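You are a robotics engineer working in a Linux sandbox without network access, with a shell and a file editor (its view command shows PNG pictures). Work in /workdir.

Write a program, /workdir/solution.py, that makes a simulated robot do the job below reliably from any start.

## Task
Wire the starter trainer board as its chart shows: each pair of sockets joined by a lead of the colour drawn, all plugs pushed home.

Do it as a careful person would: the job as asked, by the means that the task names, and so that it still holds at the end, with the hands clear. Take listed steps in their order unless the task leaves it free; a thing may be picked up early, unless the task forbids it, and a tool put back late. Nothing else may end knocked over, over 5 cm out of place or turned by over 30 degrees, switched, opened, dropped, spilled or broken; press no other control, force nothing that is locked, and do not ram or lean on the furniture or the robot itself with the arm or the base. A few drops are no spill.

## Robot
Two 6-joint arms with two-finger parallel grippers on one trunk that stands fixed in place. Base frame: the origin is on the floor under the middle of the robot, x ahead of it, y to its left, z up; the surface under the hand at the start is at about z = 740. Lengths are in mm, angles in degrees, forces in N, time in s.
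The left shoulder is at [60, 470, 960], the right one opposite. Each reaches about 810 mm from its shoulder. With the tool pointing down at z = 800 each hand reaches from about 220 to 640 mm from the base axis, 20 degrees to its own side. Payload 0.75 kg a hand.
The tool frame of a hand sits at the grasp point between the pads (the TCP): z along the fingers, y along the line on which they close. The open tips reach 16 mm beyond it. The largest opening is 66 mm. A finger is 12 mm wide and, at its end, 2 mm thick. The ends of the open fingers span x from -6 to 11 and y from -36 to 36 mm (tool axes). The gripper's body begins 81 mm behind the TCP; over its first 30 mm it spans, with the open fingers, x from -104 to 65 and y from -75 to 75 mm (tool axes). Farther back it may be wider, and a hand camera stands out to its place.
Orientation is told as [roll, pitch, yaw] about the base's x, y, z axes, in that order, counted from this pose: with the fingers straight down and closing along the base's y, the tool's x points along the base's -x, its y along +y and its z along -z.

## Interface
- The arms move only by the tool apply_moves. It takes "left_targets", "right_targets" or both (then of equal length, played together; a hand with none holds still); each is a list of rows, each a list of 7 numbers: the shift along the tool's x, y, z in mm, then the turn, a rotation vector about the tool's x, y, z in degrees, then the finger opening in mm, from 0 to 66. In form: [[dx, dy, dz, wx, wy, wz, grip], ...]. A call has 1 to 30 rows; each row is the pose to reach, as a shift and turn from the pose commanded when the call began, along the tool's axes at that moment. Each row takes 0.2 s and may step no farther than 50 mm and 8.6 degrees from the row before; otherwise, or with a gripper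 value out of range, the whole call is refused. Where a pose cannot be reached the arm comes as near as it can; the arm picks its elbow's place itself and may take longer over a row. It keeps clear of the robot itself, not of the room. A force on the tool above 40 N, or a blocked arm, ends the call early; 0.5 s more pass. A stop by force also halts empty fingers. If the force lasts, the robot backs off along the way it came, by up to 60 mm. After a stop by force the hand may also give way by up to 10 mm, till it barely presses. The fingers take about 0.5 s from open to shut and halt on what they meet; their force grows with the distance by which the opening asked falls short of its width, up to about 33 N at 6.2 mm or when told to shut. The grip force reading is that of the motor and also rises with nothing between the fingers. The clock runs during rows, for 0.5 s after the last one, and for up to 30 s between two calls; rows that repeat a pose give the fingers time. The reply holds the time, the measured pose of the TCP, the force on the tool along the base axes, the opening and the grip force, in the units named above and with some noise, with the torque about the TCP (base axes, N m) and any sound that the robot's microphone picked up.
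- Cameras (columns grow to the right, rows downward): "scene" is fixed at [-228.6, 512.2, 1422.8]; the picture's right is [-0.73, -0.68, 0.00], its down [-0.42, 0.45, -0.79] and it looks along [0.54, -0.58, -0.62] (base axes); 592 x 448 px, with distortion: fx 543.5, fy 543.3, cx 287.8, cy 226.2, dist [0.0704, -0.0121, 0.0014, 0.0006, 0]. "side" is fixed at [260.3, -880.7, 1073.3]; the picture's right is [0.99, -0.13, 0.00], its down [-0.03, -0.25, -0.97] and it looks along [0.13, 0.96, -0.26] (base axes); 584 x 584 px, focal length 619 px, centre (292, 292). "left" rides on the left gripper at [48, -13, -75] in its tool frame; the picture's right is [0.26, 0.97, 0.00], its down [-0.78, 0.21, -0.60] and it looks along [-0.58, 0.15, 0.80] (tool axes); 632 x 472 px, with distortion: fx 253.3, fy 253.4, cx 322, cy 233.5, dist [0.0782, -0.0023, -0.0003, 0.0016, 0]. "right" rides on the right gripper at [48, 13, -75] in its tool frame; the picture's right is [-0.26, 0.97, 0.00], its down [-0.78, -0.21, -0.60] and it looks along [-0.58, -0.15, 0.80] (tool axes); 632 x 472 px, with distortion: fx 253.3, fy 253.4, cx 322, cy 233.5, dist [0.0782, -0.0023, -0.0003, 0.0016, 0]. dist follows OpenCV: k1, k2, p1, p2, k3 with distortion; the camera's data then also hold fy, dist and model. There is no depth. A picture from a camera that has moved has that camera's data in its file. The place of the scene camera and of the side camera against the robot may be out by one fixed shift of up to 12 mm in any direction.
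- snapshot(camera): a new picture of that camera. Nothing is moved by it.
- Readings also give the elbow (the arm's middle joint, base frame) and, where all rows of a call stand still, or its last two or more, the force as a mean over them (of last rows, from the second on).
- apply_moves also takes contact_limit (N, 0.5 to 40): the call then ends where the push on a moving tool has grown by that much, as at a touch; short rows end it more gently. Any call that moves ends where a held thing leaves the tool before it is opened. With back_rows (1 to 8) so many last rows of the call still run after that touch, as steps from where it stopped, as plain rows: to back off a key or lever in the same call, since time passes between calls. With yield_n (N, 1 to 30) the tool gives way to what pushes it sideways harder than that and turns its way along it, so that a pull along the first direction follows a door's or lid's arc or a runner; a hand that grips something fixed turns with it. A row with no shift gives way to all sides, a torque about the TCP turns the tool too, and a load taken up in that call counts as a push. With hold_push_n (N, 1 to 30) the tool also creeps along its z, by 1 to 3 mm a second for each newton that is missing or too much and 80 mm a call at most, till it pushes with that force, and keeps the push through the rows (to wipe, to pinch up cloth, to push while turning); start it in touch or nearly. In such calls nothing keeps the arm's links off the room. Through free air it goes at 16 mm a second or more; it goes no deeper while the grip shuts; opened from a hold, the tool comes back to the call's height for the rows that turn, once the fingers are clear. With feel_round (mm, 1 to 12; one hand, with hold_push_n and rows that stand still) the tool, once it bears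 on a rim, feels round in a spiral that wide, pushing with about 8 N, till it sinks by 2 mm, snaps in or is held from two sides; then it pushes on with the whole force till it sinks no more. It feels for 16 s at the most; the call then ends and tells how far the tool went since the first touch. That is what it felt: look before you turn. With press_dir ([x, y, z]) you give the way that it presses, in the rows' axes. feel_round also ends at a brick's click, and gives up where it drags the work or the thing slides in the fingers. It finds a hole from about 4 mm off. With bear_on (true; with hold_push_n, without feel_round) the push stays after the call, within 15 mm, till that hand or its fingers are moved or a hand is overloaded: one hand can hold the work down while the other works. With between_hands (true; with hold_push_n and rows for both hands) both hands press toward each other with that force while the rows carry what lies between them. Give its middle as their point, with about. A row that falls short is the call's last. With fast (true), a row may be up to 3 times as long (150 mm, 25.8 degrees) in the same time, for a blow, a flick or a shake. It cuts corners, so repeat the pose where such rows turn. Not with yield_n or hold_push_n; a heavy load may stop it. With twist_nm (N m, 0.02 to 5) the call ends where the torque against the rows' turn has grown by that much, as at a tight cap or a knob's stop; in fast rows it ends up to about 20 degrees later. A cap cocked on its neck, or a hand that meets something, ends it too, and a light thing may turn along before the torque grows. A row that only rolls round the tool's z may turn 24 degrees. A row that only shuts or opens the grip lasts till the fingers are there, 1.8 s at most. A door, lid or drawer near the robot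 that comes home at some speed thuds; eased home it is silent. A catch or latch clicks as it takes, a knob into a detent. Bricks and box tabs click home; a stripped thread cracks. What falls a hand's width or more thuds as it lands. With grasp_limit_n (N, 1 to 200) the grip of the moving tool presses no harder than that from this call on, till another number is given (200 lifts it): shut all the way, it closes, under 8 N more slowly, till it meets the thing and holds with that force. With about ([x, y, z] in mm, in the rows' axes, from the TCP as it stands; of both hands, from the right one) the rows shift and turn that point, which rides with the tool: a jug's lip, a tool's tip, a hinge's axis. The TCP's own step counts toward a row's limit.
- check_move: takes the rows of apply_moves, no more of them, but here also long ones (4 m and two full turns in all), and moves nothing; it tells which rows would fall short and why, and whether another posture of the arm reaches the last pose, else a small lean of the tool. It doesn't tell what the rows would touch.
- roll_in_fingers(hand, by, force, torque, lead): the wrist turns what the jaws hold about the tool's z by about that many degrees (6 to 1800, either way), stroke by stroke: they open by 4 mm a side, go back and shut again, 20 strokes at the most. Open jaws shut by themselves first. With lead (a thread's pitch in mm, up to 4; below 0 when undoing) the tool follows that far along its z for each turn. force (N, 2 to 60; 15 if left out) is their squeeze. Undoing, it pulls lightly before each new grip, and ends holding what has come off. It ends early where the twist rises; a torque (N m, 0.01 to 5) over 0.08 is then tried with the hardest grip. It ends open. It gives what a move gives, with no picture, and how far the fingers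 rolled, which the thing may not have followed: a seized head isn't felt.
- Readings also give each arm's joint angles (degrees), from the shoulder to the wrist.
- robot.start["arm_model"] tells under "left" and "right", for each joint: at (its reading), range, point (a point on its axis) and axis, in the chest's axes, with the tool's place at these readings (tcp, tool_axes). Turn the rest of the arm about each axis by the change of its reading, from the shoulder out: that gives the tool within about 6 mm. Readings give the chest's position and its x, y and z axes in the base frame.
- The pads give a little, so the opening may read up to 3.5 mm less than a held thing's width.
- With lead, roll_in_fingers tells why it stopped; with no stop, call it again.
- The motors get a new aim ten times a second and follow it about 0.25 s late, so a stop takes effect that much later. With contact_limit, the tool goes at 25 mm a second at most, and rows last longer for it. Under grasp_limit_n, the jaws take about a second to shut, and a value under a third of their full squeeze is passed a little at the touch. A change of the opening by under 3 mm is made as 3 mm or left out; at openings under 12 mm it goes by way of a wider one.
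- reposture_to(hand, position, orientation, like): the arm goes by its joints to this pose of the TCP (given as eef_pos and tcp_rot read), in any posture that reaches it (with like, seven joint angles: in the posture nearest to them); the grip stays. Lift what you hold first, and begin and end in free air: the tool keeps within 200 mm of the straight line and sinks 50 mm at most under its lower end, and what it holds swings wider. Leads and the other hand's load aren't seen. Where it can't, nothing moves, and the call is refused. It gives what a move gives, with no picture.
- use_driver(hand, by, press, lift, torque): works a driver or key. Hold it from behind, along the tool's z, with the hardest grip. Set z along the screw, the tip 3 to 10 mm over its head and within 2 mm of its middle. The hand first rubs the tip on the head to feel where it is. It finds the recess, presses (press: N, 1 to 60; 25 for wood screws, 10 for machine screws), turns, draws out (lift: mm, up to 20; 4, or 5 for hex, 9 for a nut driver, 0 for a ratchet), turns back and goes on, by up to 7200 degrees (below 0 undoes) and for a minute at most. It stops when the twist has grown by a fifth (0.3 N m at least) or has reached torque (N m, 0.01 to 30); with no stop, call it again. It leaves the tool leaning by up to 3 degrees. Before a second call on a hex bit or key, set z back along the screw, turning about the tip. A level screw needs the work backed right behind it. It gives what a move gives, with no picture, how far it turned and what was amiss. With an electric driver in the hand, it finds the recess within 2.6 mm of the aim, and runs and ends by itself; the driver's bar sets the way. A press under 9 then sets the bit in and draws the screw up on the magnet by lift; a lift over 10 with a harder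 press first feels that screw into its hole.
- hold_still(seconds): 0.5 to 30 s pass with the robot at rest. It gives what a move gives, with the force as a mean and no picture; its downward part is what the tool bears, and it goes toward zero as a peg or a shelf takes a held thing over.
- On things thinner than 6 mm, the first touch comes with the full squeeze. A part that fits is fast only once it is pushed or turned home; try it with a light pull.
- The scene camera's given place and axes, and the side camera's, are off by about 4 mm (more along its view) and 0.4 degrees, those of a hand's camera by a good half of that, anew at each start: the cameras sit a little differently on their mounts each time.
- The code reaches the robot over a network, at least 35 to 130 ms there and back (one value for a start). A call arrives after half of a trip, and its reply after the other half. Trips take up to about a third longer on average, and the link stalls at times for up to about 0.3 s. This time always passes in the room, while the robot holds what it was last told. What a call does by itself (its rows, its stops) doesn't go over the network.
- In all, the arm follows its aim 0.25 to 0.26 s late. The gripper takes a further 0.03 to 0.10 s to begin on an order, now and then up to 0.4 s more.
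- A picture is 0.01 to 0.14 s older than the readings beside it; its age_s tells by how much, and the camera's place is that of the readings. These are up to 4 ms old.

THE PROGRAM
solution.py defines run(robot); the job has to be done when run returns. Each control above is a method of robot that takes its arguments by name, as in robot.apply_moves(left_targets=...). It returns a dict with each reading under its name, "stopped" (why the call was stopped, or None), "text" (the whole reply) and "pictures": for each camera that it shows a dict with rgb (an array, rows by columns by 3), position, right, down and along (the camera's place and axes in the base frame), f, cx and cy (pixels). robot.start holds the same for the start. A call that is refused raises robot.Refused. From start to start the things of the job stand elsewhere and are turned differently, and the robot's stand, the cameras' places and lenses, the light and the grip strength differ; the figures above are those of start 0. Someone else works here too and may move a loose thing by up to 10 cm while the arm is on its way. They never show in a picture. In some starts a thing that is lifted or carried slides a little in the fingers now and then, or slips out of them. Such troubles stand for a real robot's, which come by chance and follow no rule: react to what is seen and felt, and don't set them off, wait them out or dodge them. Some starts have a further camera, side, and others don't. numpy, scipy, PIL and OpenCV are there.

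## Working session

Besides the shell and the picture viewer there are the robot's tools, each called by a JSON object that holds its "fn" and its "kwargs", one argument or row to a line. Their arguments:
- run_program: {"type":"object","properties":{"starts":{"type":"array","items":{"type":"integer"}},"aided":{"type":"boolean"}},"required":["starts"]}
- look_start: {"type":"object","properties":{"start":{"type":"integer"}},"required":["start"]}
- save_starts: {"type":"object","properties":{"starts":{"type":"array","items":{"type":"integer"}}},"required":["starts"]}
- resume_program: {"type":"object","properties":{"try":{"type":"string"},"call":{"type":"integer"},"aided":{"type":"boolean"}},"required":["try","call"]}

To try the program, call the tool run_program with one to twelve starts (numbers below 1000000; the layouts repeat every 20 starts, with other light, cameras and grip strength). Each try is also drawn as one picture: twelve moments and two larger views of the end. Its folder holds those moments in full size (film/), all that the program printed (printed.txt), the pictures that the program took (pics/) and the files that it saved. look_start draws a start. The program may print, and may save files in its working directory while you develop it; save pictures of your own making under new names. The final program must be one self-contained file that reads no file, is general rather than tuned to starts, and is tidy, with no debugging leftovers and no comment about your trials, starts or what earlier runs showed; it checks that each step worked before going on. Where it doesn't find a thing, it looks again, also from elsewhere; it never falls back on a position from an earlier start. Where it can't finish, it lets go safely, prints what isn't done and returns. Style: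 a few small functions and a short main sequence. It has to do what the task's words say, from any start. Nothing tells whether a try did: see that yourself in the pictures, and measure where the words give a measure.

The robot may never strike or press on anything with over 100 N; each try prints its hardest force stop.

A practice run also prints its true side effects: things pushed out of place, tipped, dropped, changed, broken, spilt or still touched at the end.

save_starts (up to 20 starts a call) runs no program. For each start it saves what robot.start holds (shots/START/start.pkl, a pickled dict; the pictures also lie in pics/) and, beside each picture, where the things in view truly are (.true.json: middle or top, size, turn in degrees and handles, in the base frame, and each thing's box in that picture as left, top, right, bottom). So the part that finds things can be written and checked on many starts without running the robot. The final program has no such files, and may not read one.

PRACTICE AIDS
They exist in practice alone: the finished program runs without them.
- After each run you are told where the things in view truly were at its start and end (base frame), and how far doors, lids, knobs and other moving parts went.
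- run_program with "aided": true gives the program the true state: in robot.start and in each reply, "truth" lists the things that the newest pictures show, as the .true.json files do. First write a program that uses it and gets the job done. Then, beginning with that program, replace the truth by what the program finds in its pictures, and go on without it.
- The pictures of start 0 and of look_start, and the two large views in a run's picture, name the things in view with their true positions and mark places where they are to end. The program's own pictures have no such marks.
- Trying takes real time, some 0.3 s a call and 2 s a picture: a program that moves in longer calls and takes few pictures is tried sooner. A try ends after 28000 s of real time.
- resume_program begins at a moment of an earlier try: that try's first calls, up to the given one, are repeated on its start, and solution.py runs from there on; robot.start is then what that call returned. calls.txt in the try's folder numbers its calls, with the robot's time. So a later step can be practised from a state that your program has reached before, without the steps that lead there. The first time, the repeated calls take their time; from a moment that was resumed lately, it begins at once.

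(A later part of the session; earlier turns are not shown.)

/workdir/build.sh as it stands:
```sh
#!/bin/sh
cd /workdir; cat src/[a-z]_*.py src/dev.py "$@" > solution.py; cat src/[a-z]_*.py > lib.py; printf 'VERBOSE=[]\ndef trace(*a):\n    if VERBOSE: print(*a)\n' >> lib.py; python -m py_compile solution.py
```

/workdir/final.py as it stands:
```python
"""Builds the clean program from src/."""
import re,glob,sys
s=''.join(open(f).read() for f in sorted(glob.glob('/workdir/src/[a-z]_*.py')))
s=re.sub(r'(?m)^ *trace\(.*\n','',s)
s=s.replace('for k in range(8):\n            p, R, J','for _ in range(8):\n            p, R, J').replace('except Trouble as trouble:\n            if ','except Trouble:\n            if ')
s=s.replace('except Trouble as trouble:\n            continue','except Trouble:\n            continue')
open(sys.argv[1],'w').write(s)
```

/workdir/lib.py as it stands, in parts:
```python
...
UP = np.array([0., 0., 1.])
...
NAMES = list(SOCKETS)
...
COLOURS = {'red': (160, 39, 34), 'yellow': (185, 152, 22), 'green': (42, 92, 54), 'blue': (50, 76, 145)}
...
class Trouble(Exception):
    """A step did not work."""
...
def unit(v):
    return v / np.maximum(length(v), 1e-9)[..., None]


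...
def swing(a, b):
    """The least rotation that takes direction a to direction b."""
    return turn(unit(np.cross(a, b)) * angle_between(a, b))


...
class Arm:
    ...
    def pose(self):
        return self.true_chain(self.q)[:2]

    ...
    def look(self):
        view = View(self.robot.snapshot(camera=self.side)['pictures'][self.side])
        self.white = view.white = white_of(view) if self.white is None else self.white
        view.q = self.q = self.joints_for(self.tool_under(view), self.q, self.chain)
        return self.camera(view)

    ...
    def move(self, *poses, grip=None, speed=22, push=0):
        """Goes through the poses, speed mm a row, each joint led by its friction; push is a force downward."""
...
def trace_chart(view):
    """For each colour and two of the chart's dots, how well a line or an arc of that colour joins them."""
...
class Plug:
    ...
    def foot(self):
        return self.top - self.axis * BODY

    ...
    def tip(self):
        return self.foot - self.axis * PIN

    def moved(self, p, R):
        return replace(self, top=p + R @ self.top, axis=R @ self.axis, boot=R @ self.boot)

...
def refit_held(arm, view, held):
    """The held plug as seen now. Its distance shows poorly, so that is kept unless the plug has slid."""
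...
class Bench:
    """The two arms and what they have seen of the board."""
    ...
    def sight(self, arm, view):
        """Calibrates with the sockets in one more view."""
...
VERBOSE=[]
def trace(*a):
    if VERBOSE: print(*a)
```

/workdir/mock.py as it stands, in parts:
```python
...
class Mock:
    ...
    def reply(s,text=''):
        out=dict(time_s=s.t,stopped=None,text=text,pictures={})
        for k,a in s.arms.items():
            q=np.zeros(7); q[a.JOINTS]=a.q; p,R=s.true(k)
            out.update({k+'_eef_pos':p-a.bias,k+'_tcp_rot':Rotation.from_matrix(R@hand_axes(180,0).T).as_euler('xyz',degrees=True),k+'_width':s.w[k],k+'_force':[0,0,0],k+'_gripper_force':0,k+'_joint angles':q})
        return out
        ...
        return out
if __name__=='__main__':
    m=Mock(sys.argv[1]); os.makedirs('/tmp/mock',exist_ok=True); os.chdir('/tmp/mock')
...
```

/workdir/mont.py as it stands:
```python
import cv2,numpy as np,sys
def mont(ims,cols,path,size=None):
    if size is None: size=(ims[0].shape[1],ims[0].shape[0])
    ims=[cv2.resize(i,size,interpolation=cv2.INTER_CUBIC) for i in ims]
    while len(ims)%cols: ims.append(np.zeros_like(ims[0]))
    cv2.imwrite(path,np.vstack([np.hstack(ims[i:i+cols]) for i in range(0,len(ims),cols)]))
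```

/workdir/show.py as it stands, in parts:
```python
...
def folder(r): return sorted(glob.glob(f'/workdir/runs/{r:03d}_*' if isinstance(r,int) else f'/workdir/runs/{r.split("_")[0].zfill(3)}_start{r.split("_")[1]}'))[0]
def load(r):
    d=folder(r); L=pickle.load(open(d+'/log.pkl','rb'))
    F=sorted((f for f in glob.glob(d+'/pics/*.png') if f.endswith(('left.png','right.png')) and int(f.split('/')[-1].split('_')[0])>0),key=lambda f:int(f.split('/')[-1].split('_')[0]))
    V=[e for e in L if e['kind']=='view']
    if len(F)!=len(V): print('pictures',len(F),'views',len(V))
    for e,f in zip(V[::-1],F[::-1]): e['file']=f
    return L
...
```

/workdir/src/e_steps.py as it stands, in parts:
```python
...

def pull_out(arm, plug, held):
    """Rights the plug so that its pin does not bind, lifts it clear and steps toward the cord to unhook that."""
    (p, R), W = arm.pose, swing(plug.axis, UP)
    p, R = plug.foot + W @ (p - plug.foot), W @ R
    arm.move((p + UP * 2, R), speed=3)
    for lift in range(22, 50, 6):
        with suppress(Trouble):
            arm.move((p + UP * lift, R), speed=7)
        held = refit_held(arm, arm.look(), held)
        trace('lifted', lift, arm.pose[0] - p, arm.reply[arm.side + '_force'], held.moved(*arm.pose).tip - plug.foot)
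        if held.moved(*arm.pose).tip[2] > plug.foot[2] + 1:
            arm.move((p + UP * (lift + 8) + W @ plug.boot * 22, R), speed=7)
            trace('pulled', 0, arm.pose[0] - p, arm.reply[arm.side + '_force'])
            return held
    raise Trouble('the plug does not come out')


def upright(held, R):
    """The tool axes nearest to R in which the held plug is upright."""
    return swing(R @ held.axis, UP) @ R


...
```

```bash
cd /workdir && python - <<'E'
p='src/e_steps.py'; s=open(p).read()
a=s.index('def pull_out'); b=s.index('def upright')
s=s[:a]+'''def pull_out(arm, plug, held):
    """Half rights the plug so that its pin does not bind, lifts it clear and steps toward the cord to unhook that."""
    (p, R), out = arm.pose, unit(UP + plug.axis)
    W = swing(plug.axis, out)
    p, R = plug.foot + W @ (p - plug.foot), W @ R
    arm.move((p + out * 2, R), speed=3)
    for lift in range(22, 50, 6):
        with suppress(Trouble):
            arm.move((p + out * lift, R), speed=7)
        held = refit_held(arm, arm.look(), held)
        trace('lifted', lift, arm.pose[0] - p, arm.reply[arm.side + '_force'], held.moved(*arm.pose).tip - plug.foot)
        if held.moved(*arm.pose).tip[2] > plug.foot[2] + 1:
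            arm.move((p + plug.axis * (lift + 8) + plug.boot * 22, R), speed=7)
            trace('pulled', 0, arm.pose[0] - p, arm.reply[arm.side + '_force'])
            return held
    raise Trouble('the plug does not come out')


'''+s[b:]
open(p,'w').write(s)
p='final.py'; s=open(p).read()
s=s.replace("open(sys.argv[1]","s=s.replace('except Trouble as trouble:\\n            with suppress(Trouble):','except Trouble:\\n            with suppress(Trouble):')\nopen(sys.argv[1]")
open(p,'w').write(s)
E
./build.sh && python harness.py 50_707 268 'arm.q_aim=arm.q+arm.give(arm.q)+arm.lag.mean(0)-np.array([0,.9,0,0,0,0]); arm.aim=arm.chain(arm.q_aim)[:2]; Arm.play=spy
    held=Plug("blue",np.array([-.6,0,.1]),unit(np.array([-.26,0,-.965])),np.array([0,1.,0])); plug=replace(held.moved(p,R),boot=heading(66))
    pull_out(arm,plug,held)' >/dev/null; awk '/==== A2/,/SNAP/' runs/059_start715/trace.txt | head -6 | cut -c1-120; ls shots
```

```text
[257 367s] ==== A2 right blue
[261 375s] locate [ 435.82 -225.99  791.83] [ 0.03 -0.07  1.  ] foot [ 2.88 -1.34 -0.08] boot -90 score 0.80
[262 375s] offset 90
[264 377s] locate [ 434.98 -227.49  791.05] [ 0.07 -0.16  0.99] foot [ 0.98 -0.25 -0.51] boot -18 score 0.61
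[269 383s] settle 4 [-0.5   0.68 -2.72]
[270 385s] closed 10.5 [-0.33  0.39 -2.63]
0
1
10
11
12
13
14
15
16
17
18
19
2
3
4
5
524
535
6
604
615
7
707
8
9
```

{"fn": "resume_program", "kwargs": {
  "try": "049_start707",
  "call": 258
}}

```text
start 707: the program ran to its end; ended at 386 s after 8 calls; force stops 0; side effects: tr blue a is still touched; picture: runs/060_start707/film.png
truly, at the start (base frame, mm): red patch lead middle [237.0, 323.0, 750.0]; red banana plug middle [219.0, 220.0, 769.0], turned -180.0 degrees; red banana plug middle [255.0, 220.0, 769.0], turned 180.0 degrees; red patch lead middle [309.0, 323.0, 750.0]; red banana plug middle [291.0, 220.0, 769.0], turned -180.0 degrees; red banana plug middle [327.0, 220.0, 769.0], turned 180.0 degrees; blue patch lead middle [381.0, 323.0, 750.0]; blue banana plug middle [363.0, 220.0, 769.0], turned -180.0 degrees; blue banana plug middle [399.0, 220.0, 769.0], turned 180.0 degrees; green patch lead middle [453.0, 323.0, 750.0]; green banana plug middle [435.0, 220.0, 769.0], turned -180.0 degrees; green banana plug middle [471.0, 220.0, 769.0], turned 180.0 degrees; yellow patch lead middle [237.0, -323.0, 750.0]; yellow banana plug middle [219.0, -220.0, 769.0], turned 0.0 degrees; yellow banana plug middle [255.0, -220.0, 769.0], turned 0.0 degrees; yellow patch lead middle [309.0, -323.0, 750.0]
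truly, at the end (base frame, mm): red patch lead middle [237.0, 323.0, 750.0]; red banana plug middle [219.0, 220.0, 769.0], turned -180.0 degrees; red banana plug middle [255.0, 220.0, 769.0], turned 180.0 degrees; red patch lead middle [309.0, 323.0, 750.0]; red banana plug middle [291.0, 220.0, 769.0], turned -180.0 degrees; red banana plug middle [327.0, 220.0, 769.0], turned 180.0 degrees; blue patch lead middle [381.0, 323.0, 750.0]; blue banana plug middle [363.0, 220.0, 769.0], turned -180.0 degrees; blue banana plug middle [399.0, 220.0, 769.0], turned 180.0 degrees; green patch lead middle [453.0, 323.0, 750.0]; green banana plug middle [435.0, 220.0, 769.0], turned -180.0 degrees; green banana plug middle [471.0, 220.0, 769.0], turned 180.0 degrees; yellow patch lead middle [268.0, -125.0, 769.0]; yellow banana plug middle [270.0, -15.0, 785.0], turned -26.0 degrees; yellow banana plug middle [374.0, -66.0, 785.0], turned -46.0 degrees; yellow patch lead middle [299.0, -207.0, 769.0]
[ 426.1 -230.3  789.5]
[ 426.4 -227.7  789.1] [-8.4, -7.4, 17.0] 10.6 False
[ 424.6 -229.6  800.2] [15.4, 9.9, -7.8] 10.6 False
held 10.6 [-1.1  0.1 -0.2] tip [11.3  0.5 44.1] [-0.   0.5 -0.4] score 0.43
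lifted 22 [-2.2 -2.7 10.1] [15.4, 9.9, -7.8] [-2.6 -1.8 -5.5]
[ 422.4 -232.6  805.4] [5.1, 2.8, -4.3] 10.6 False
held 10.6 [-1.   0.3 -0.1] tip [11.1  0.7 44.3] [-0.3  0.2  0.2] score 0.44
lifted 28 [-4.4 -5.7 15.4] [5.1, 2.8, -4.3] [-5.8 -5.1 -0.3]
[ 420.5 -232.4  808.8] [3.6, 2.3, -6.6] 10.6 False
held 10.6 [-1.1  0.2 -0.1] tip [10.9  0.3 44.3] [-0.2 -0.4 -0. ] score 0.46
lifted 34 [-6.2 -5.3 18.7] [3.6, 2.3, -6.6] [-7.9 -4.1  3.2]
[ 431.3 -216.8  824.5] [-6.6, -3.5, -2.9] 10.6 False
pulled 0 [ 4.4 10.4 34.5] [-6.6, -3.5, -2.9]
```

{"fn": "save_starts", "kwargs": {
  "starts": [715]
}}

```text
shots/715: start.pkl, pics/000_scene.true.json, pics/000_right.true.json, pics/000_left.true.json, pics/000_side.true.json
```

```bash
cd /workdir && ./build.sh && python harness.py 59_715 270 'Arm.play=spy
    plug=Plug("blue",np.array([434.98,-227.49,791.05]),unit(np.array([.07,-.16,.99])),swing(UP,unit(np.array([.07,-.16,.99])))@heading(-18)); held=in_fingers(arm,plug)
    pull_out(arm,plug,held)' >/dev/null
```

```text
(no output)
```

{"fn": "resume_program", "kwargs": {
  "try": "059_start715",
  "call": 270
}}

```text
start 715: the program ran to its end; ended at 391 s after 6 calls; force stops 0; side effects: tr blue a is still touched; picture: runs/062_start715/film.png
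truly, at the start (base frame, mm): red patch lead middle [237.0, 323.0, 750.0]; red banana plug middle [219.0, 220.0, 769.0], turned 180.0 degrees; red banana plug middle [255.0, 220.0, 769.0], turned 180.0 degrees; red patch lead middle [309.0, 323.0, 750.0]; red banana plug middle [291.0, 220.0, 769.0], turned 180.0 degrees; red banana plug middle [327.0, 220.0, 769.0], turned 180.0 degrees; blue patch lead middle [381.0, 323.0, 750.0]; blue banana plug middle [363.0, 220.0, 769.0], turned 180.0 degrees; blue banana plug middle [399.0, 220.0, 769.0], turned 180.0 degrees; green patch lead middle [453.0, 323.0, 750.0]; green banana plug middle [435.0, 220.0, 769.0], turned 180.0 degrees; green banana plug middle [471.0, 220.0, 769.0], turned 180.0 degrees; yellow patch lead middle [237.0, -323.0, 750.0]; yellow banana plug middle [219.0, -220.0, 769.0], turned 0.0 degrees; yellow banana plug middle [255.0, -220.0, 769.0], turned 0.0 degrees; yellow patch lead middle [309.0, -323.0, 750.0]
truly, at the end (base frame, mm): red patch lead middle [237.0, 323.0, 750.0]; red banana plug middle [219.0, 220.0, 769.0], turned 180.0 degrees; red banana plug middle [255.0, 220.0, 769.0], turned 180.0 degrees; red patch lead middle [309.0, 323.0, 750.0]; red banana plug middle [291.0, 220.0, 769.0], turned 180.0 degrees; red banana plug middle [327.0, 220.0, 769.0], turned 180.0 degrees; blue patch lead middle [381.0, 323.0, 750.0]; blue banana plug middle [363.0, 220.0, 769.0], turned 180.0 degrees; blue banana plug middle [399.0, 220.0, 769.0], turned 180.0 degrees; green patch lead middle [453.0, 323.0, 750.0]; green banana plug middle [435.0, 220.0, 769.0], turned 180.0 degrees; green banana plug middle [471.0, 220.0, 769.0], turned 180.0 degrees; yellow patch lead middle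 [269.0, -125.0, 769.0]; yellow banana plug middle [270.0, -15.0, 785.0], turned -27.0 degrees; yellow banana plug middle [374.0, -66.0, 785.0], turned -45.0 degrees; yellow patch lead middle [298.0, -206.0, 769.0]
[ 434.6 -227.   788.1]
[ 433.8 -224.5  788.5] [3.3, 0.1, -7.1] 10.5 False
[ 433.9 -230.4  800.6] [4.3, 2.3, -16.3] 10.5 False
held 10.5 [ 0.7  0.1 -1.9] tip [ 5.6  1.7 43.8] [-5.4  1.7  2.3] score 0.50
lifted 22 [ 0.3 -5.3 11.8] [4.3, 2.3, -16.3] [-0.2  1.5 -4.5]
[ 436.4 -233.2  806.7] [7.9, -1.3, -17.7] 10.5 False
held 10.5 [ 1.   0.2 -1.6] tip [ 4.8  1.5 44.2] [-0.8 -0.2  0.4] score 0.52
lifted 28 [ 2.8 -8.4 17.8] [7.9, -1.3, -17.7] [ 2.8 -1.   1.3]
[ 454.1 -239.1  818.6] [-12.0, -3.6, 0.6] 10.4 False
pulled 0 [ 20.4 -14.2  30.2] [-12.0, -3.6, 0.6]
```

```bash
cd /workdir && python final.py solution.py && cp solution.py clean63.py && awk 'length>120' solution.py; python -c "import solution"; grep -n "trace(\|as trouble" solution.py; wc -l solution.py; python -m pyflakes solution.py 2>&1 | head
```

```text
925:        except Trouble as trouble:
937:    except (Trouble, robot.Refused) as trouble:
941 solution.py
python3.13: No module named pyflakes
```

{"fn": "run_program", "kwargs": {
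  "starts": [718,719,720,721,722,723,724,725,726,727,728,729]
}}

```text
start 718: the program ran to its end; ended at 1051 s after 756 calls; force stops 0; side effects: none; picture: runs/063_start718/film.png
truly, at the start (base frame, mm): red patch lead middle [237.0, 323.0, 750.0]; red banana plug middle [219.0, 220.0, 769.0], turned 180.0 degrees; red banana plug middle [255.0, 220.0, 769.0], turned 180.0 degrees; red patch lead middle [309.0, 323.0, 750.0]; red banana plug middle [291.0, 220.0, 769.0], turned 180.0 degrees; red banana plug middle [327.0, 220.0, 769.0], turned 180.0 degrees; blue patch lead middle [381.0, 323.0, 750.0]; blue banana plug middle [363.0, 220.0, 769.0], turned 180.0 degrees; blue banana plug middle [399.0, 220.0, 769.0], turned 180.0 degrees; green patch lead middle [453.0, 323.0, 750.0]; green banana plug middle [435.0, 220.0, 769.0], turned 180.0 degrees; green banana plug middle [471.0, 220.0, 769.0], turned 180.0 degrees; yellow patch lead middle [237.0, -323.0, 750.0]; yellow banana plug middle [219.0, -220.0, 769.0], turned 0.0 degrees; yellow banana plug middle [255.0, -220.0, 769.0], turned 0.0 degrees; yellow patch lead middle [309.0, -323.0, 750.0]
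truly, at the end (base frame, mm): red patch lead middle [283.0, 110.0, 766.0]; red banana plug middle [374.0, 18.0, 785.0], turned -98.0 degrees; red banana plug middle [374.0, 148.0, 785.0], turned -130.0 degrees; red patch lead middle [288.0, 28.0, 775.0]; red banana plug middle [374.0, -38.0, 785.0], turned -74.0 degrees; red banana plug middle [374.0, 120.0, 785.0], turned -30.0 degrees; blue patch lead middle [358.0, 185.0, 784.0]; blue banana plug middle [270.0, 125.0, 785.0], turned 159.0 degrees; blue banana plug middle [374.0, 92.0, 785.0], turned -153.0 degrees; green patch lead middle [369.0, 128.0, 781.0]; green banana plug middle [270.0, 95.0, 785.0], turned 108.0 degrees; green banana plug middle [374.0, -10.0, 785.0], turned 152.0 degrees; yellow patch lead middle [268.0, -124.0, 765.0]; yellow banana plug middle [270.0, -15.0, 785.0], turned -29.0 degrees; yellow banana plug middle [374.0, -66.0, 785.0], turned -46.0 degrees; yellow patch lead middle [298.0, -208.0, 770.0]

start 719: the program ran to its end; ended at 105 s after 66 calls; force stops 0; side effects: none; picture: runs/063_start719/film.png
truly, at the start (base frame, mm): red patch lead middle [237.0, 323.0, 750.0]; red banana plug middle [219.0, 220.0, 769.0], turned 180.0 degrees; red banana plug middle [255.0, 220.0, 769.0], turned 180.0 degrees; red patch lead middle [309.0, 323.0, 750.0]; red banana plug middle [291.0, 220.0, 769.0], turned 180.0 degrees; red banana plug middle [327.0, 220.0, 769.0], turned 180.0 degrees; blue patch lead middle [381.0, 323.0, 750.0]; blue banana plug middle [363.0, 220.0, 769.0], turned 180.0 degrees; blue banana plug middle [399.0, 220.0, 769.0], turned 180.0 degrees; green patch lead middle [453.0, 323.0, 750.0]; green banana plug middle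 [435.0, 220.0, 769.0], turned 180.0 degrees; green banana plug middle [471.0, 220.0, 769.0], turned 180.0 degrees; yellow patch lead middle [237.0, -323.0, 750.0]; yellow banana plug middle [219.0, -220.0, 769.0], turned 0.0 degrees; yellow banana plug middle [255.0, -220.0, 769.0], turned 0.0 degrees; yellow patch lead middle [309.0, -323.0, 750.0]
truly, at the end (base frame, mm): red patch lead middle [237.0, 323.0, 750.0]; red banana plug middle [219.0, 220.0, 769.0], turned 180.0 degrees; red banana plug middle [255.0, 220.0, 769.0], turned 180.0 degrees; red patch lead middle [309.0, 323.0, 750.0]; red banana plug middle [291.0, 220.0, 769.0], turned 180.0 degrees; red banana plug middle [327.0, 220.0, 769.0], turned 180.0 degrees; blue patch lead middle [381.0, 323.0, 750.0]; blue banana plug middle [363.0, 220.0, 769.0], turned 180.0 degrees; blue banana plug middle [399.0, 220.0, 769.0], turned 180.0 degrees; green patch lead middle [453.0, 323.0, 750.0]; green banana plug middle [435.0, 220.0, 769.0], turned 180.0 degrees; green banana plug middle [471.0, 220.0, 769.0], turned 180.0 degrees; yellow patch lead middle [237.0, -323.0, 750.0]; yellow banana plug middle [219.0, -220.0, 769.0], turned 0.0 degrees; yellow banana plug middle [255.0, -220.0, 769.0], turned 0.0 degrees; yellow patch lead middle [309.0, -323.0, 750.0]
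Not done: the chart cannot be read.

start 720: the program ran to its end; ended at 989 s after 743 calls; force stops 0; side effects: none; picture: runs/063_start720/film.png
truly, at the start (base frame, mm): red patch lead middle [237.0, 323.0, 750.0]; red banana plug middle [219.0, 220.0, 769.0], turned -180.0 degrees; red banana plug middle [255.0, 220.0, 769.0], turned 180.0 degrees; red patch lead middle [309.0, 323.0, 750.0]; red banana plug middle [291.0, 220.0, 769.0], turned -180.0 degrees; red banana plug middle [327.0, 220.0, 769.0], turned 180.0 degrees; blue patch lead middle [381.0, 323.0, 750.0]; blue banana plug middle [363.0, 220.0, 769.0], turned -180.0 degrees; blue banana plug middle [399.0, 220.0, 769.0], turned 180.0 degrees; green patch lead middle [453.0, 323.0, 750.0]; green banana plug middle [435.0, 220.0, 769.0], turned -180.0 degrees; green banana plug middle [471.0, 220.0, 769.0], turned 180.0 degrees; yellow patch lead middle [237.0, -323.0, 750.0]; yellow banana plug middle [219.0, -220.0, 769.0], turned 0.0 degrees; yellow banana plug middle [255.0, -220.0, 769.0], turned 0.0 degrees; yellow patch lead middle [309.0, -323.0, 750.0]
truly, at the end (base frame, mm): red patch lead middle [283.0, 110.0, 766.0]; red banana plug middle [374.0, 18.0, 785.0], turned -101.0 degrees; red banana plug middle [374.0, 148.0, 785.0], turned -129.0 degrees; red patch lead middle [288.0, 28.0, 775.0]; red banana plug middle [374.0, -38.0, 785.0], turned -73.0 degrees; red banana plug middle [374.0, 120.0, 785.0], turned -30.0 degrees; blue patch lead middle [356.0, 190.0, 783.0]; blue banana plug middle [270.0, 125.0, 785.0], turned 158.0 degrees; blue banana plug middle [374.0, 92.0, 785.0], turned -153.0 degrees; green patch lead middle [368.0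, 130.0, 779.0]; green banana plug middle [270.0, 95.0, 785.0], turned 121.0 degrees; green banana plug middle [374.0, -10.0, 785.0], turned 149.0 degrees; yellow patch lead middle [268.0, -125.0, 765.0]; yellow banana plug middle [270.0, -15.0, 785.0], turned -27.0 degrees; yellow banana plug middle [374.0, -66.0, 785.0], turned -46.0 degrees; yellow patch lead middle [299.0, -208.0, 770.0]

start 721: the program ran to its end; ended at 1018 s after 752 calls; force stops 0; side effects: none; picture: runs/063_start721/film.png
truly, at the start (base frame, mm): red patch lead middle [237.0, 323.0, 750.0]; red banana plug middle [219.0, 220.0, 769.0], turned -180.0 degrees; red banana plug middle [255.0, 220.0, 769.0], turned 180.0 degrees; red patch lead middle [309.0, 323.0, 750.0]; red banana plug middle [291.0, 220.0, 769.0], turned -180.0 degrees; red banana plug middle [327.0, 220.0, 769.0], turned 180.0 degrees; blue patch lead middle [381.0, 323.0, 750.0]; blue banana plug middle [363.0, 220.0, 769.0], turned -180.0 degrees; blue banana plug middle [399.0, 220.0, 769.0], turned 180.0 degrees; green patch lead middle [453.0, 323.0, 750.0]; green banana plug middle [435.0, 220.0, 769.0], turned -180.0 degrees; green banana plug middle [471.0, 220.0, 769.0], turned 180.0 degrees; yellow patch lead middle [237.0, -323.0, 750.0]; yellow banana plug middle [219.0, -220.0, 769.0], turned 0.0 degrees; yellow banana plug middle [255.0, -220.0, 769.0], turned 0.0 degrees; yellow patch lead middle [309.0, -323.0, 750.0]
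truly, at the end (base frame, mm): red patch lead middle [291.0, 113.0, 766.0]; red banana plug middle [374.0, 18.0, 785.0], turned -87.0 degrees; red banana plug middle [374.0, 148.0, 785.0], turned -153.0 degrees; red patch lead middle [281.0, 30.0, 776.0]; red banana plug middle [374.0, -38.0, 785.0], turned -73.0 degrees; red banana plug middle [374.0, 120.0, 785.0], turned -51.0 degrees; blue patch lead middle [356.0, 190.0, 788.0]; blue banana plug middle [270.0, 125.0, 785.0], turned 160.0 degrees; blue banana plug middle [374.0, 92.0, 785.0], turned -162.0 degrees; green patch lead middle [368.0, 130.0, 783.0]; green banana plug middle [270.0, 95.0, 785.0], turned 120.0 degrees; green banana plug middle [374.0, -10.0, 785.0], turned 153.0 degrees; yellow patch lead middle [271.0, -127.0, 766.0]; yellow banana plug middle [270.0, -15.0, 785.0], turned -17.0 degrees; yellow banana plug middle [374.0, -66.0, 785.0], turned -47.0 degrees; yellow patch lead middle [299.0, -209.0, 770.0]

start 722: the program ran to its end; ended at 971 s after 730 calls; force stops 0; side effects: none; picture: runs/063_start722/film.png
truly, at the start (base frame, mm): red patch lead middle [237.0, 323.0, 750.0]; red banana plug middle [219.0, 220.0, 769.0], turned 180.0 degrees; red banana plug middle [255.0, 220.0, 769.0], turned 180.0 degrees; red patch lead middle [309.0, 323.0, 750.0]; red banana plug middle [291.0, 220.0, 769.0], turned 180.0 degrees; red banana plug middle [327.0, 220.0, 769.0], turned 180.0 degrees; blue patch lead middle [381.0, 323.0, 750.0]; blue banana plug middle [363.0, 220.0, 769.0], turned 180.0 degrees; blue banana plug middle [399.0, 220.0, 769.0], turned 180.0 degrees; green patch lead middle [453.0, 323.0, 750.0]; green banana plug middle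 [435.0, 220.0, 769.0], turned 180.0 degrees; green banana plug middle [471.0, 220.0, 769.0], turned 180.0 degrees; yellow patch lead middle [237.0, -323.0, 750.0]; yellow banana plug middle [219.0, -220.0, 769.0], turned 0.0 degrees; yellow banana plug middle [255.0, -220.0, 769.0], turned 0.0 degrees; yellow patch lead middle [309.0, -323.0, 750.0]
truly, at the end (base frame, mm): red patch lead middle [290.0, 113.0, 767.0]; red banana plug middle [374.0, 18.0, 785.0], turned -86.0 degrees; red banana plug middle [374.0, 148.0, 785.0], turned -153.0 degrees; red patch lead middle [279.0, 29.0, 777.0]; red banana plug middle [374.0, -38.0, 785.0], turned -73.0 degrees; red banana plug middle [374.0, 120.0, 785.0], turned -60.0 degrees; blue patch lead middle [360.0, 187.0, 787.0]; blue banana plug middle [270.0, 125.0, 785.0], turned 157.0 degrees; blue banana plug middle [374.0, 92.0, 785.0], turned -161.0 degrees; green patch lead middle [368.0, 131.0, 783.0]; green banana plug middle [270.0, 95.0, 785.0], turned 129.0 degrees; green banana plug middle [374.0, -10.0, 785.0], turned 154.0 degrees; yellow patch lead middle [272.0, -128.0, 766.0]; yellow banana plug middle [270.0, -15.0, 785.0], turned -18.0 degrees; yellow banana plug middle [374.0, -66.0, 785.0], turned -46.0 degrees; yellow patch lead middle [295.0, -206.0, 770.0]

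start 723: the program ran to its end; ended at 967 s after 724 calls; force stops 0; side effects: none; picture: runs/063_start723/film.png
truly, at the start (base frame, mm): red patch lead middle [237.0, 323.0, 750.0]; red banana plug middle [219.0, 220.0, 769.0], turned -180.0 degrees; red banana plug middle [255.0, 220.0, 769.0], turned 180.0 degrees; red patch lead middle [309.0, 323.0, 750.0]; red banana plug middle [291.0, 220.0, 769.0], turned -180.0 degrees; red banana plug middle [327.0, 220.0, 769.0], turned 180.0 degrees; blue patch lead middle [381.0, 323.0, 750.0]; blue banana plug middle [363.0, 220.0, 769.0], turned -180.0 degrees; blue banana plug middle [399.0, 220.0, 769.0], turned 180.0 degrees; green patch lead middle [453.0, 323.0, 750.0]; green banana plug middle [435.0, 220.0, 769.0], turned -180.0 degrees; green banana plug middle [471.0, 220.0, 769.0], turned 180.0 degrees; yellow patch lead middle [237.0, -323.0, 750.0]; yellow banana plug middle [219.0, -220.0, 769.0], turned 0.0 degrees; yellow banana plug middle [255.0, -220.0, 769.0], turned 0.0 degrees; yellow patch lead middle [309.0, -323.0, 750.0]
truly, at the end (base frame, mm): red patch lead middle [284.0, 111.0, 766.0]; red banana plug middle [374.0, 18.0, 785.0], turned -99.0 degrees; red banana plug middle [374.0, 148.0, 785.0], turned -134.0 degrees; red patch lead middle [287.0, 28.0, 775.0]; red banana plug middle [374.0, -38.0, 785.0], turned -72.0 degrees; red banana plug middle [374.0, 120.0, 785.0], turned -32.0 degrees; blue patch lead middle [357.0, 185.0, 785.0]; blue banana plug middle [270.0, 125.0, 785.0], turned 159.0 degrees; blue banana plug middle [374.0, 92.0, 785.0], turned -153.0 degrees; green patch lead middle [369.0, 130.0, 781.0]; green banana plug middle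 [270.0, 95.0, 785.0], turned 121.0 degrees; green banana plug middle [374.0, -10.0, 785.0], turned 149.0 degrees; yellow patch lead middle [262.0, -120.0, 765.0]; yellow banana plug middle [270.0, -15.0, 785.0], turned -40.0 degrees; yellow banana plug middle [374.0, -66.0, 785.0], turned -45.0 degrees; yellow patch lead middle [299.0, -208.0, 770.0]

start 724: the program ran to its end; ended at 1036 s after 782 calls; force stops 0; side effects: none; picture: runs/063_start724/film.png
truly, at the start (base frame, mm): red patch lead middle [237.0, 323.0, 750.0]; red banana plug middle [219.0, 220.0, 769.0], turned -180.0 degrees; red banana plug middle [255.0, 220.0, 769.0], turned 180.0 degrees; red patch lead middle [309.0, 323.0, 750.0]; red banana plug middle [291.0, 220.0, 769.0], turned -180.0 degrees; red banana plug middle [327.0, 220.0, 769.0], turned 180.0 degrees; blue patch lead middle [381.0, 323.0, 750.0]; blue banana plug middle [363.0, 220.0, 769.0], turned -180.0 degrees; blue banana plug middle [399.0, 220.0, 769.0], turned 180.0 degrees; green patch lead middle [453.0, 323.0, 750.0]; green banana plug middle [435.0, 220.0, 769.0], turned -180.0 degrees; green banana plug middle [471.0, 220.0, 769.0], turned 180.0 degrees; yellow patch lead middle [237.0, -323.0, 750.0]; yellow banana plug middle [219.0, -220.0, 769.0], turned 0.0 degrees; yellow banana plug middle [255.0, -220.0, 769.0], turned 0.0 degrees; yellow patch lead middle [309.0, -323.0, 750.0]
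truly, at the end (base frame, mm): red patch lead middle [285.0, 113.0, 766.0]; red banana plug middle [374.0, 18.0, 785.0], turned -104.0 degrees; red banana plug middle [374.0, 148.0, 785.0], turned -137.0 degrees; red patch lead middle [287.0, 28.0, 775.0]; red banana plug middle [374.0, -38.0, 785.0], turned -72.0 degrees; red banana plug middle [374.0, 120.0, 785.0], turned -32.0 degrees; blue patch lead middle [358.0, 182.0, 784.0]; blue banana plug middle [270.0, 125.0, 785.0], turned 160.0 degrees; blue banana plug middle [374.0, 92.0, 785.0], turned -153.0 degrees; green patch lead middle [369.0, 129.0, 782.0]; green banana plug middle [270.0, 95.0, 785.0], turned 120.0 degrees; green banana plug middle [374.0, -10.0, 785.0], turned 149.0 degrees; yellow patch lead middle [269.0, -126.0, 766.0]; yellow banana plug middle [270.0, -15.0, 785.0], turned -22.0 degrees; yellow banana plug middle [374.0, -66.0, 785.0], turned -46.0 degrees; yellow patch lead middle [299.0, -208.0, 770.0]

start 725: the program ran to its end; ended at 1023 s after 744 calls; force stops 0; side effects: none; picture: runs/063_start725/film.png
truly, at the start (base frame, mm): red patch lead middle [237.0, 323.0, 750.0]; red banana plug middle [219.0, 220.0, 769.0], turned 180.0 degrees; red banana plug middle [255.0, 220.0, 769.0], turned 180.0 degrees; red patch lead middle [309.0, 323.0, 750.0]; red banana plug middle [291.0, 220.0, 769.0], turned 180.0 degrees; red banana plug middle [327.0, 220.0, 769.0], turned 180.0 degrees; blue patch lead middle [381.0, 323.0, 750.0]; blue banana plug middle [363.0, 220.0, 769.0], turned 180.0 degrees; blue banana plug middle [399.0, 220.0, 769.0], turned 180.0 degrees; green patch lead middle [453.0, 323.0, 750.0]; green banana plug middle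 [435.0, 220.0, 769.0], turned 180.0 degrees; green banana plug middle [471.0, 220.0, 769.0], turned 180.0 degrees; yellow patch lead middle [237.0, -323.0, 750.0]; yellow banana plug middle [219.0, -220.0, 769.0], turned 0.0 degrees; yellow banana plug middle [255.0, -220.0, 769.0], turned 0.0 degrees; yellow patch lead middle [309.0, -323.0, 750.0]
truly, at the end (base frame, mm): red patch lead middle [286.0, 113.0, 765.0]; red banana plug middle [374.0, 18.0, 785.0], turned -102.0 degrees; red banana plug middle [374.0, 148.0, 785.0], turned -140.0 degrees; red patch lead middle [287.0, 28.0, 776.0]; red banana plug middle [374.0, -38.0, 785.0], turned -74.0 degrees; red banana plug middle [374.0, 120.0, 785.0], turned -31.0 degrees; blue patch lead middle [359.0, 179.0, 785.0]; blue banana plug middle [270.0, 125.0, 785.0], turned 159.0 degrees; blue banana plug middle [374.0, 92.0, 785.0], turned -152.0 degrees; green patch lead middle [371.0, 129.0, 784.0]; green banana plug middle [270.0, 95.0, 785.0], turned 122.0 degrees; green banana plug middle [374.0, -10.0, 785.0], turned 151.0 degrees; yellow patch lead middle [270.0, -126.0, 766.0]; yellow banana plug middle [270.0, -15.0, 785.0], turned -23.0 degrees; yellow banana plug middle [374.0, -66.0, 785.0], turned -47.0 degrees; yellow patch lead middle [298.0, -208.0, 771.0]

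start 726: the program ran to its end; ended at 1070 s after 747 calls; force stops 0; side effects: none; picture: runs/063_start726/film.png
truly, at the start (base frame, mm): red patch lead middle [237.0, 323.0, 750.0]; red banana plug middle [219.0, 220.0, 769.0], turned 180.0 degrees; red banana plug middle [255.0, 220.0, 769.0], turned 180.0 degrees; red patch lead middle [309.0, 323.0, 750.0]; red banana plug middle [291.0, 220.0, 769.0], turned 180.0 degrees; red banana plug middle [327.0, 220.0, 769.0], turned 180.0 degrees; blue patch lead middle [381.0, 323.0, 750.0]; blue banana plug middle [363.0, 220.0, 769.0], turned 180.0 degrees; blue banana plug middle [399.0, 220.0, 769.0], turned 180.0 degrees; green patch lead middle [453.0, 323.0, 750.0]; green banana plug middle [435.0, 220.0, 769.0], turned 180.0 degrees; green banana plug middle [471.0, 220.0, 769.0], turned 180.0 degrees; yellow patch lead middle [237.0, -323.0, 750.0]; yellow banana plug middle [219.0, -220.0, 769.0], turned 0.0 degrees; yellow banana plug middle [255.0, -220.0, 769.0], turned 0.0 degrees; yellow patch lead middle [309.0, -323.0, 750.0]
truly, at the end (base frame, mm): red patch lead middle [285.0, 113.0, 765.0]; red banana plug middle [374.0, 18.0, 785.0], turned -104.0 degrees; red banana plug middle [374.0, 148.0, 785.0], turned -137.0 degrees; red patch lead middle [288.0, 27.0, 775.0]; red banana plug middle [374.0, -38.0, 785.0], turned -69.0 degrees; red banana plug middle [374.0, 120.0, 785.0], turned -31.0 degrees; blue patch lead middle [357.0, 187.0, 786.0]; blue banana plug middle [270.0, 125.0, 785.0], turned 158.0 degrees; blue banana plug middle [374.0, 92.0, 785.0], turned -152.0 degrees; green patch lead middle [371.0, 128.0, 781.0]; green banana plug middle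 [270.0, 95.0, 785.0], turned 113.0 degrees; green banana plug middle [374.0, -10.0, 785.0], turned 151.0 degrees; yellow patch lead middle [269.0, -125.0, 766.0]; yellow banana plug middle [270.0, -15.0, 785.0], turned -26.0 degrees; yellow banana plug middle [374.0, -66.0, 785.0], turned -48.0 degrees; yellow patch lead middle [299.0, -207.0, 771.0]

start 727: the program ran to its end; ended at 1072 s after 767 calls; force stops 0; side effects: none; picture: runs/063_start727/film.png
truly, at the start (base frame, mm): red patch lead middle [237.0, 323.0, 750.0]; red banana plug middle [219.0, 220.0, 769.0], turned -180.0 degrees; red banana plug middle [255.0, 220.0, 769.0], turned 180.0 degrees; red patch lead middle [309.0, 323.0, 750.0]; red banana plug middle [291.0, 220.0, 769.0], turned -180.0 degrees; red banana plug middle [327.0, 220.0, 769.0], turned 180.0 degrees; blue patch lead middle [381.0, 323.0, 750.0]; blue banana plug middle [363.0, 220.0, 769.0], turned -180.0 degrees; blue banana plug middle [399.0, 220.0, 769.0], turned 180.0 degrees; green patch lead middle [453.0, 323.0, 750.0]; green banana plug middle [435.0, 220.0, 769.0], turned -180.0 degrees; green banana plug middle [471.0, 220.0, 769.0], turned 180.0 degrees; yellow patch lead middle [237.0, -323.0, 750.0]; yellow banana plug middle [219.0, -220.0, 769.0], turned 0.0 degrees; yellow banana plug middle [255.0, -220.0, 769.0], turned 0.0 degrees; yellow patch lead middle [309.0, -323.0, 750.0]
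truly, at the end (base frame, mm): red patch lead middle [281.0, 107.0, 766.0]; red banana plug middle [374.0, 18.0, 785.0], turned -99.0 degrees; red banana plug middle [374.0, 148.0, 785.0], turned -125.0 degrees; red patch lead middle [289.0, 28.0, 775.0]; red banana plug middle [374.0, -38.0, 785.0], turned -74.0 degrees; red banana plug middle [374.0, 120.0, 785.0], turned -29.0 degrees; blue patch lead middle [358.0, 181.0, 783.0]; blue banana plug middle [270.0, 125.0, 785.0], turned 160.0 degrees; blue banana plug middle [374.0, 92.0, 785.0], turned -149.0 degrees; green patch lead middle [372.0, 128.0, 781.0]; green banana plug middle [270.0, 95.0, 785.0], turned 121.0 degrees; green banana plug middle [374.0, -10.0, 785.0], turned 150.0 degrees; yellow patch lead middle [276.0, -128.0, 763.0]; yellow banana plug middle [270.0, -15.0, 785.0], turned -17.0 degrees; yellow banana plug middle [374.0, -66.0, 785.0], turned -44.0 degrees; yellow patch lead middle [299.0, -208.0, 770.0]

start 728: the program ran to its end; ended at 1036 s after 749 calls; force stops 0; side effects: none; picture: runs/063_start728/film.png
truly, at the start (base frame, mm): red patch lead middle [237.0, 323.0, 750.0]; red banana plug middle [219.0, 220.0, 769.0], turned 180.0 degrees; red banana plug middle [255.0, 220.0, 769.0], turned 180.0 degrees; red patch lead middle [309.0, 323.0, 750.0]; red banana plug middle [291.0, 220.0, 769.0], turned 180.0 degrees; red banana plug middle [327.0, 220.0, 769.0], turned 180.0 degrees; blue patch lead middle [381.0, 323.0, 750.0]; blue banana plug middle [363.0, 220.0, 769.0], turned 180.0 degrees; blue banana plug middle [399.0, 220.0, 769.0], turned 180.0 degrees; green patch lead middle [453.0, 323.0, 750.0]; green banana plug middle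 [435.0, 220.0, 769.0], turned 180.0 degrees; green banana plug middle [471.0, 220.0, 769.0], turned 180.0 degrees; yellow patch lead middle [237.0, -323.0, 750.0]; yellow banana plug middle [219.0, -220.0, 769.0], turned 0.0 degrees; yellow banana plug middle [255.0, -220.0, 769.0], turned 0.0 degrees; yellow patch lead middle [309.0, -323.0, 750.0]
truly, at the end (base frame, mm): red patch lead middle [285.0, 112.0, 766.0]; red banana plug middle [374.0, 18.0, 785.0], turned -98.0 degrees; red banana plug middle [374.0, 148.0, 785.0], turned -138.0 degrees; red patch lead middle [283.0, 28.0, 775.0]; red banana plug middle [374.0, -38.0, 785.0], turned -72.0 degrees; red banana plug middle [374.0, 120.0, 785.0], turned -44.0 degrees; blue patch lead middle [359.0, 179.0, 785.0]; blue banana plug middle [270.0, 125.0, 785.0], turned 160.0 degrees; blue banana plug middle [374.0, 92.0, 785.0], turned -152.0 degrees; green patch lead middle [373.0, 128.0, 784.0]; green banana plug middle [270.0, 95.0, 785.0], turned 122.0 degrees; green banana plug middle [374.0, -10.0, 785.0], turned 150.0 degrees; yellow patch lead middle [270.0, -127.0, 766.0]; yellow banana plug middle [270.0, -15.0, 785.0], turned -18.0 degrees; yellow banana plug middle [374.0, -66.0, 785.0], turned -47.0 degrees; yellow patch lead middle [298.0, -208.0, 770.0]

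start 729: the program ran to its end; ended at 975 s after 726 calls; force stops 0; side effects: none; picture: runs/063_start729/film.png
truly, at the start (base frame, mm): red patch lead middle [237.0, 323.0, 750.0]; red banana plug middle [219.0, 220.0, 769.0], turned -180.0 degrees; red banana plug middle [255.0, 220.0, 769.0], turned 180.0 degrees; red patch lead middle [309.0, 323.0, 750.0]; red banana plug middle [291.0, 220.0, 769.0], turned -180.0 degrees; red banana plug middle [327.0, 220.0, 769.0], turned 180.0 degrees; blue patch lead middle [381.0, 323.0, 750.0]; blue banana plug middle [363.0, 220.0, 769.0], turned -180.0 degrees; blue banana plug middle [399.0, 220.0, 769.0], turned 180.0 degrees; green patch lead middle [453.0, 323.0, 750.0]; green banana plug middle [435.0, 220.0, 769.0], turned -180.0 degrees; green banana plug middle [471.0, 220.0, 769.0], turned 180.0 degrees; yellow patch lead middle [237.0, -323.0, 750.0]; yellow banana plug middle [219.0, -220.0, 769.0], turned 0.0 degrees; yellow banana plug middle [255.0, -220.0, 769.0], turned 0.0 degrees; yellow patch lead middle [309.0, -323.0, 750.0]
truly, at the end (base frame, mm): red patch lead middle [286.0, 113.0, 766.0]; red banana plug middle [374.0, 18.0, 785.0], turned -102.0 degrees; red banana plug middle [374.0, 148.0, 785.0], turned -139.0 degrees; red patch lead middle [285.0, 29.0, 775.0]; red banana plug middle [374.0, -38.0, 785.0], turned -73.0 degrees; red banana plug middle [374.0, 120.0, 785.0], turned -38.0 degrees; blue patch lead middle [360.0, 181.0, 785.0]; blue banana plug middle [270.0, 125.0, 785.0], turned 159.0 degrees; blue banana plug middle [374.0, 92.0, 785.0], turned -153.0 degrees; green patch lead middle [370.0, 129.0, 784.0]; green banana plug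 middle [270.0, 95.0, 785.0], turned 119.0 degrees; green banana plug middle [374.0, -10.0, 785.0], turned 150.0 degrees; yellow patch lead middle [268.0, -125.0, 765.0]; yellow banana plug middle [270.0, -15.0, 785.0], turned -26.0 degrees; yellow banana plug middle [374.0, -66.0, 785.0], turned -46.0 degrees; yellow patch lead middle [299.0, -207.0, 770.0]
```

```bash
cd /workdir && mkdir -p keep && cp -r runs/063_start719 keep/ && ls runs/063_start719/pics | grep png | tr '\n' ' '; python - <<'E'
import glob,cv2
from mont import mont
fs=sorted(glob.glob('runs/063_start719/pics/*.png'))[-8:]
mont([cv2.imread(f) for f in fs],4,'v/a.png',(474,354))
E
```

```text
000_left.png 000_right.png 000_scene.png 000_side.png 007_right.png 009_right.png 011_right.png 014_right.png 016_right.png 018_right.png 021_right.png 024_right.png 026_right.png 031_left.png 034_left.png 036_left.png 039_left.png 041_left.png 044_left.png 046_left.png 049_left.png 051_left.png 054_left.png 056_left.png 059_left.png 061_left.png 066_right.png 069_right.png 071_right.png 074_right.png 
```

View /workdir/v/a.png

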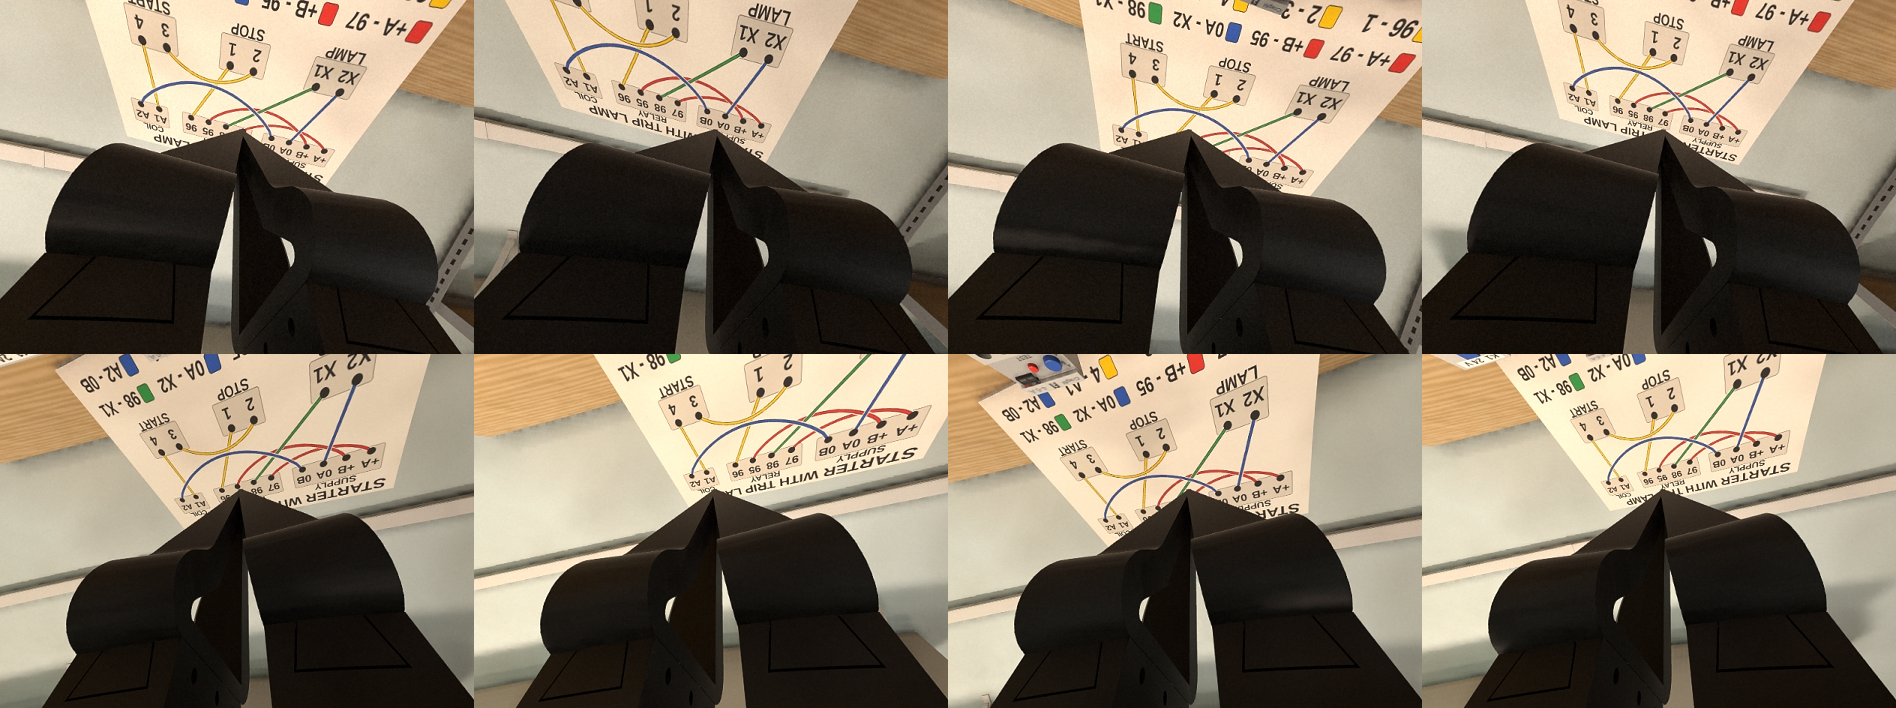

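{"fn": "save_starts", "kwargs": {
  "starts": [719]
}}

```text
shots/719: start.pkl, pics/000_scene.true.json, pics/000_right.true.json, pics/000_left.true.json, pics/000_side.true.json
```

```bash
cd /workdir && ./build.sh; cp clean63.py solution.py; cat > off.py <<'E'
"""Offline replay of the survey and the chart pictures of a run folder."""
import json,glob,pickle,sys,numpy as np,cv2
import lib
from lib import *
np.set_printoptions(precision=2,suppress=True,linewidth=200)
def pictures(d):
    fs=sorted((f for f in glob.glob(d+'/pics/*.png') if f.endswith(('left.png','right.png'))),key=lambda f:int(f.split('/')[-1].split('_')[0]))
    return [f for f in fs if int(f.split('/')[-1].split('_')[0])>0]
def replay(d,start=None):
    class R:
        Refused=KeyError
        def reposture_to(s,**k): return s.start
        def snapshot(s,camera):
            j=json.load(open(s.file[:-4]+'.json')); j['rgb']=cv2.imread(s.file)[:,:,::-1].copy(); return {'pictures':{camera:j}}
    R.start=pickle.load(open(f"shots/{start or d.split('start')[-1]}/start.pkl",'rb'))
    r=R(); b=Bench(r); fs=pictures(d)
    def look(f):
        arm=b.arms[int(f.endswith('left.png'))]; r.file=f; return arm,arm.look()
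    for f in fs[:18]: b.sight(*look(f))
    return b,look,fs
if __name__=='__main__':
    b,look,fs=replay(sys.argv[1]); print(b.board,[a.errors for a in b.arms]); lib.VERBOSE.append(1)
    J=0
    for f in fs[18:26]:
        j=trace_chart(look(f)[1]); lib.VERBOSE.clear()
        if np.ndim(j):
            print(f[-13:],[(NAMES[a],NAMES[c],round(j[list(COLOURS).index(k),min(a,c),max(a,c)],2).item()) for k,a,c in [(k,NAMES.index(a),NAMES.index(c)) for k,a,c in (('red','+A','97'),('red','+B','95'),('blue','0A','X2'),('blue','A2','0B'),('green','98','X1'),('yellow','96','1'),('yellow','2','3'),('yellow','4','A1'))]])
        lib.VERBOSE.append(1)
E
sleep 5; python off.py keep/063_start719
```

```text
[324.91  -3.2   -0.53] [array([-1.03,  0.01, -0.26,  1.64,  0.97,  1.55,  1.83, -1.56,  1.42, -0.14, -0.36,  0.03,  0.68, -1.41,  0.56]), array([-0.64,  0.01, -0.07,  3.6 , -2.34,  1.95, -3.09,  3.23,  2.  ,  0.11,  0.11, -0.03, -0.68,  1.4 ,  0.67])]
dots 15
/054_left.png [('+A', '97', 0.93), ('+B', '95', 0.86), ('0A', 'X2', 1.0), ('A2', '0B', 0.81), ('98', 'X1', 0.95), ('96', '1', 0.94), ('2', '3', 1.0), ('4', 'A1', 0.96)]
dots 14
/056_left.png [('+A', '97', 0.93), ('+B', '95', 0.86), ('0A', 'X2', 1.0), ('A2', '0B', 0.84), ('98', 'X1', 0.96), ('96', '1', 0.96), ('2', '3', 1.0), ('4', 'A1', 0.93)]
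dots 12
/059_left.png [('+A', '97', 0.93), ('+B', '95', 0.81), ('0A', 'X2', 1.0), ('A2', '0B', 0.84), ('98', 'X1', 0.87), ('96', '1', 0.82), ('2', '3', 1.0), ('4', 'A1', 0.95)]
dots 16
/061_left.png [('+A', '97', 0.93), ('+B', '95', 0.85), ('0A', 'X2', 1.0), ('A2', '0B', 0.84), ('98', 'X1', 0.95), ('96', '1', 0.95), ('2', '3', 1.0), ('4', 'A1', 0.95)]
dots 16
066_right.png [('+A', '97', 0.93), ('+B', '95', 0.85), ('0A', 'X2', 1.0), ('A2', '0B', 0.87), ('98', 'X1', 0.95), ('96', '1', 0.94), ('2', '3', 1.0), ('4', 'A1', 0.95)]
dots 14
069_right.png [('+A', '97', 0.93), ('+B', '95', 0.85), ('0A', 'X2', 0.87), ('A2', '0B', 0.82), ('98', 'X1', 0.95), ('96', '1', 0.94), ('2', '3', 1.0), ('4', 'A1', 0.95)]
dots 13
071_right.png [('+A', '97', 0.88), ('+B', '95', 0.85), ('0A', 'X2', 1.0), ('A2', '0B', 0.86), ('98', 'X1', 0.85), ('96', '1', 0.95), ('2', '3', 1.0), ('4', 'A1', 0.94)]
dots 16
074_right.png [('+A', '97', 0.93), ('+B', '95', 0.85), ('0A', 'X2', 1.0), ('A2', '0B', 0.83), ('98', 'X1', 0.95), ('96', '1', 0.96), ('2', '3', 1.0), ('4', 'A1', 0.95)]
```

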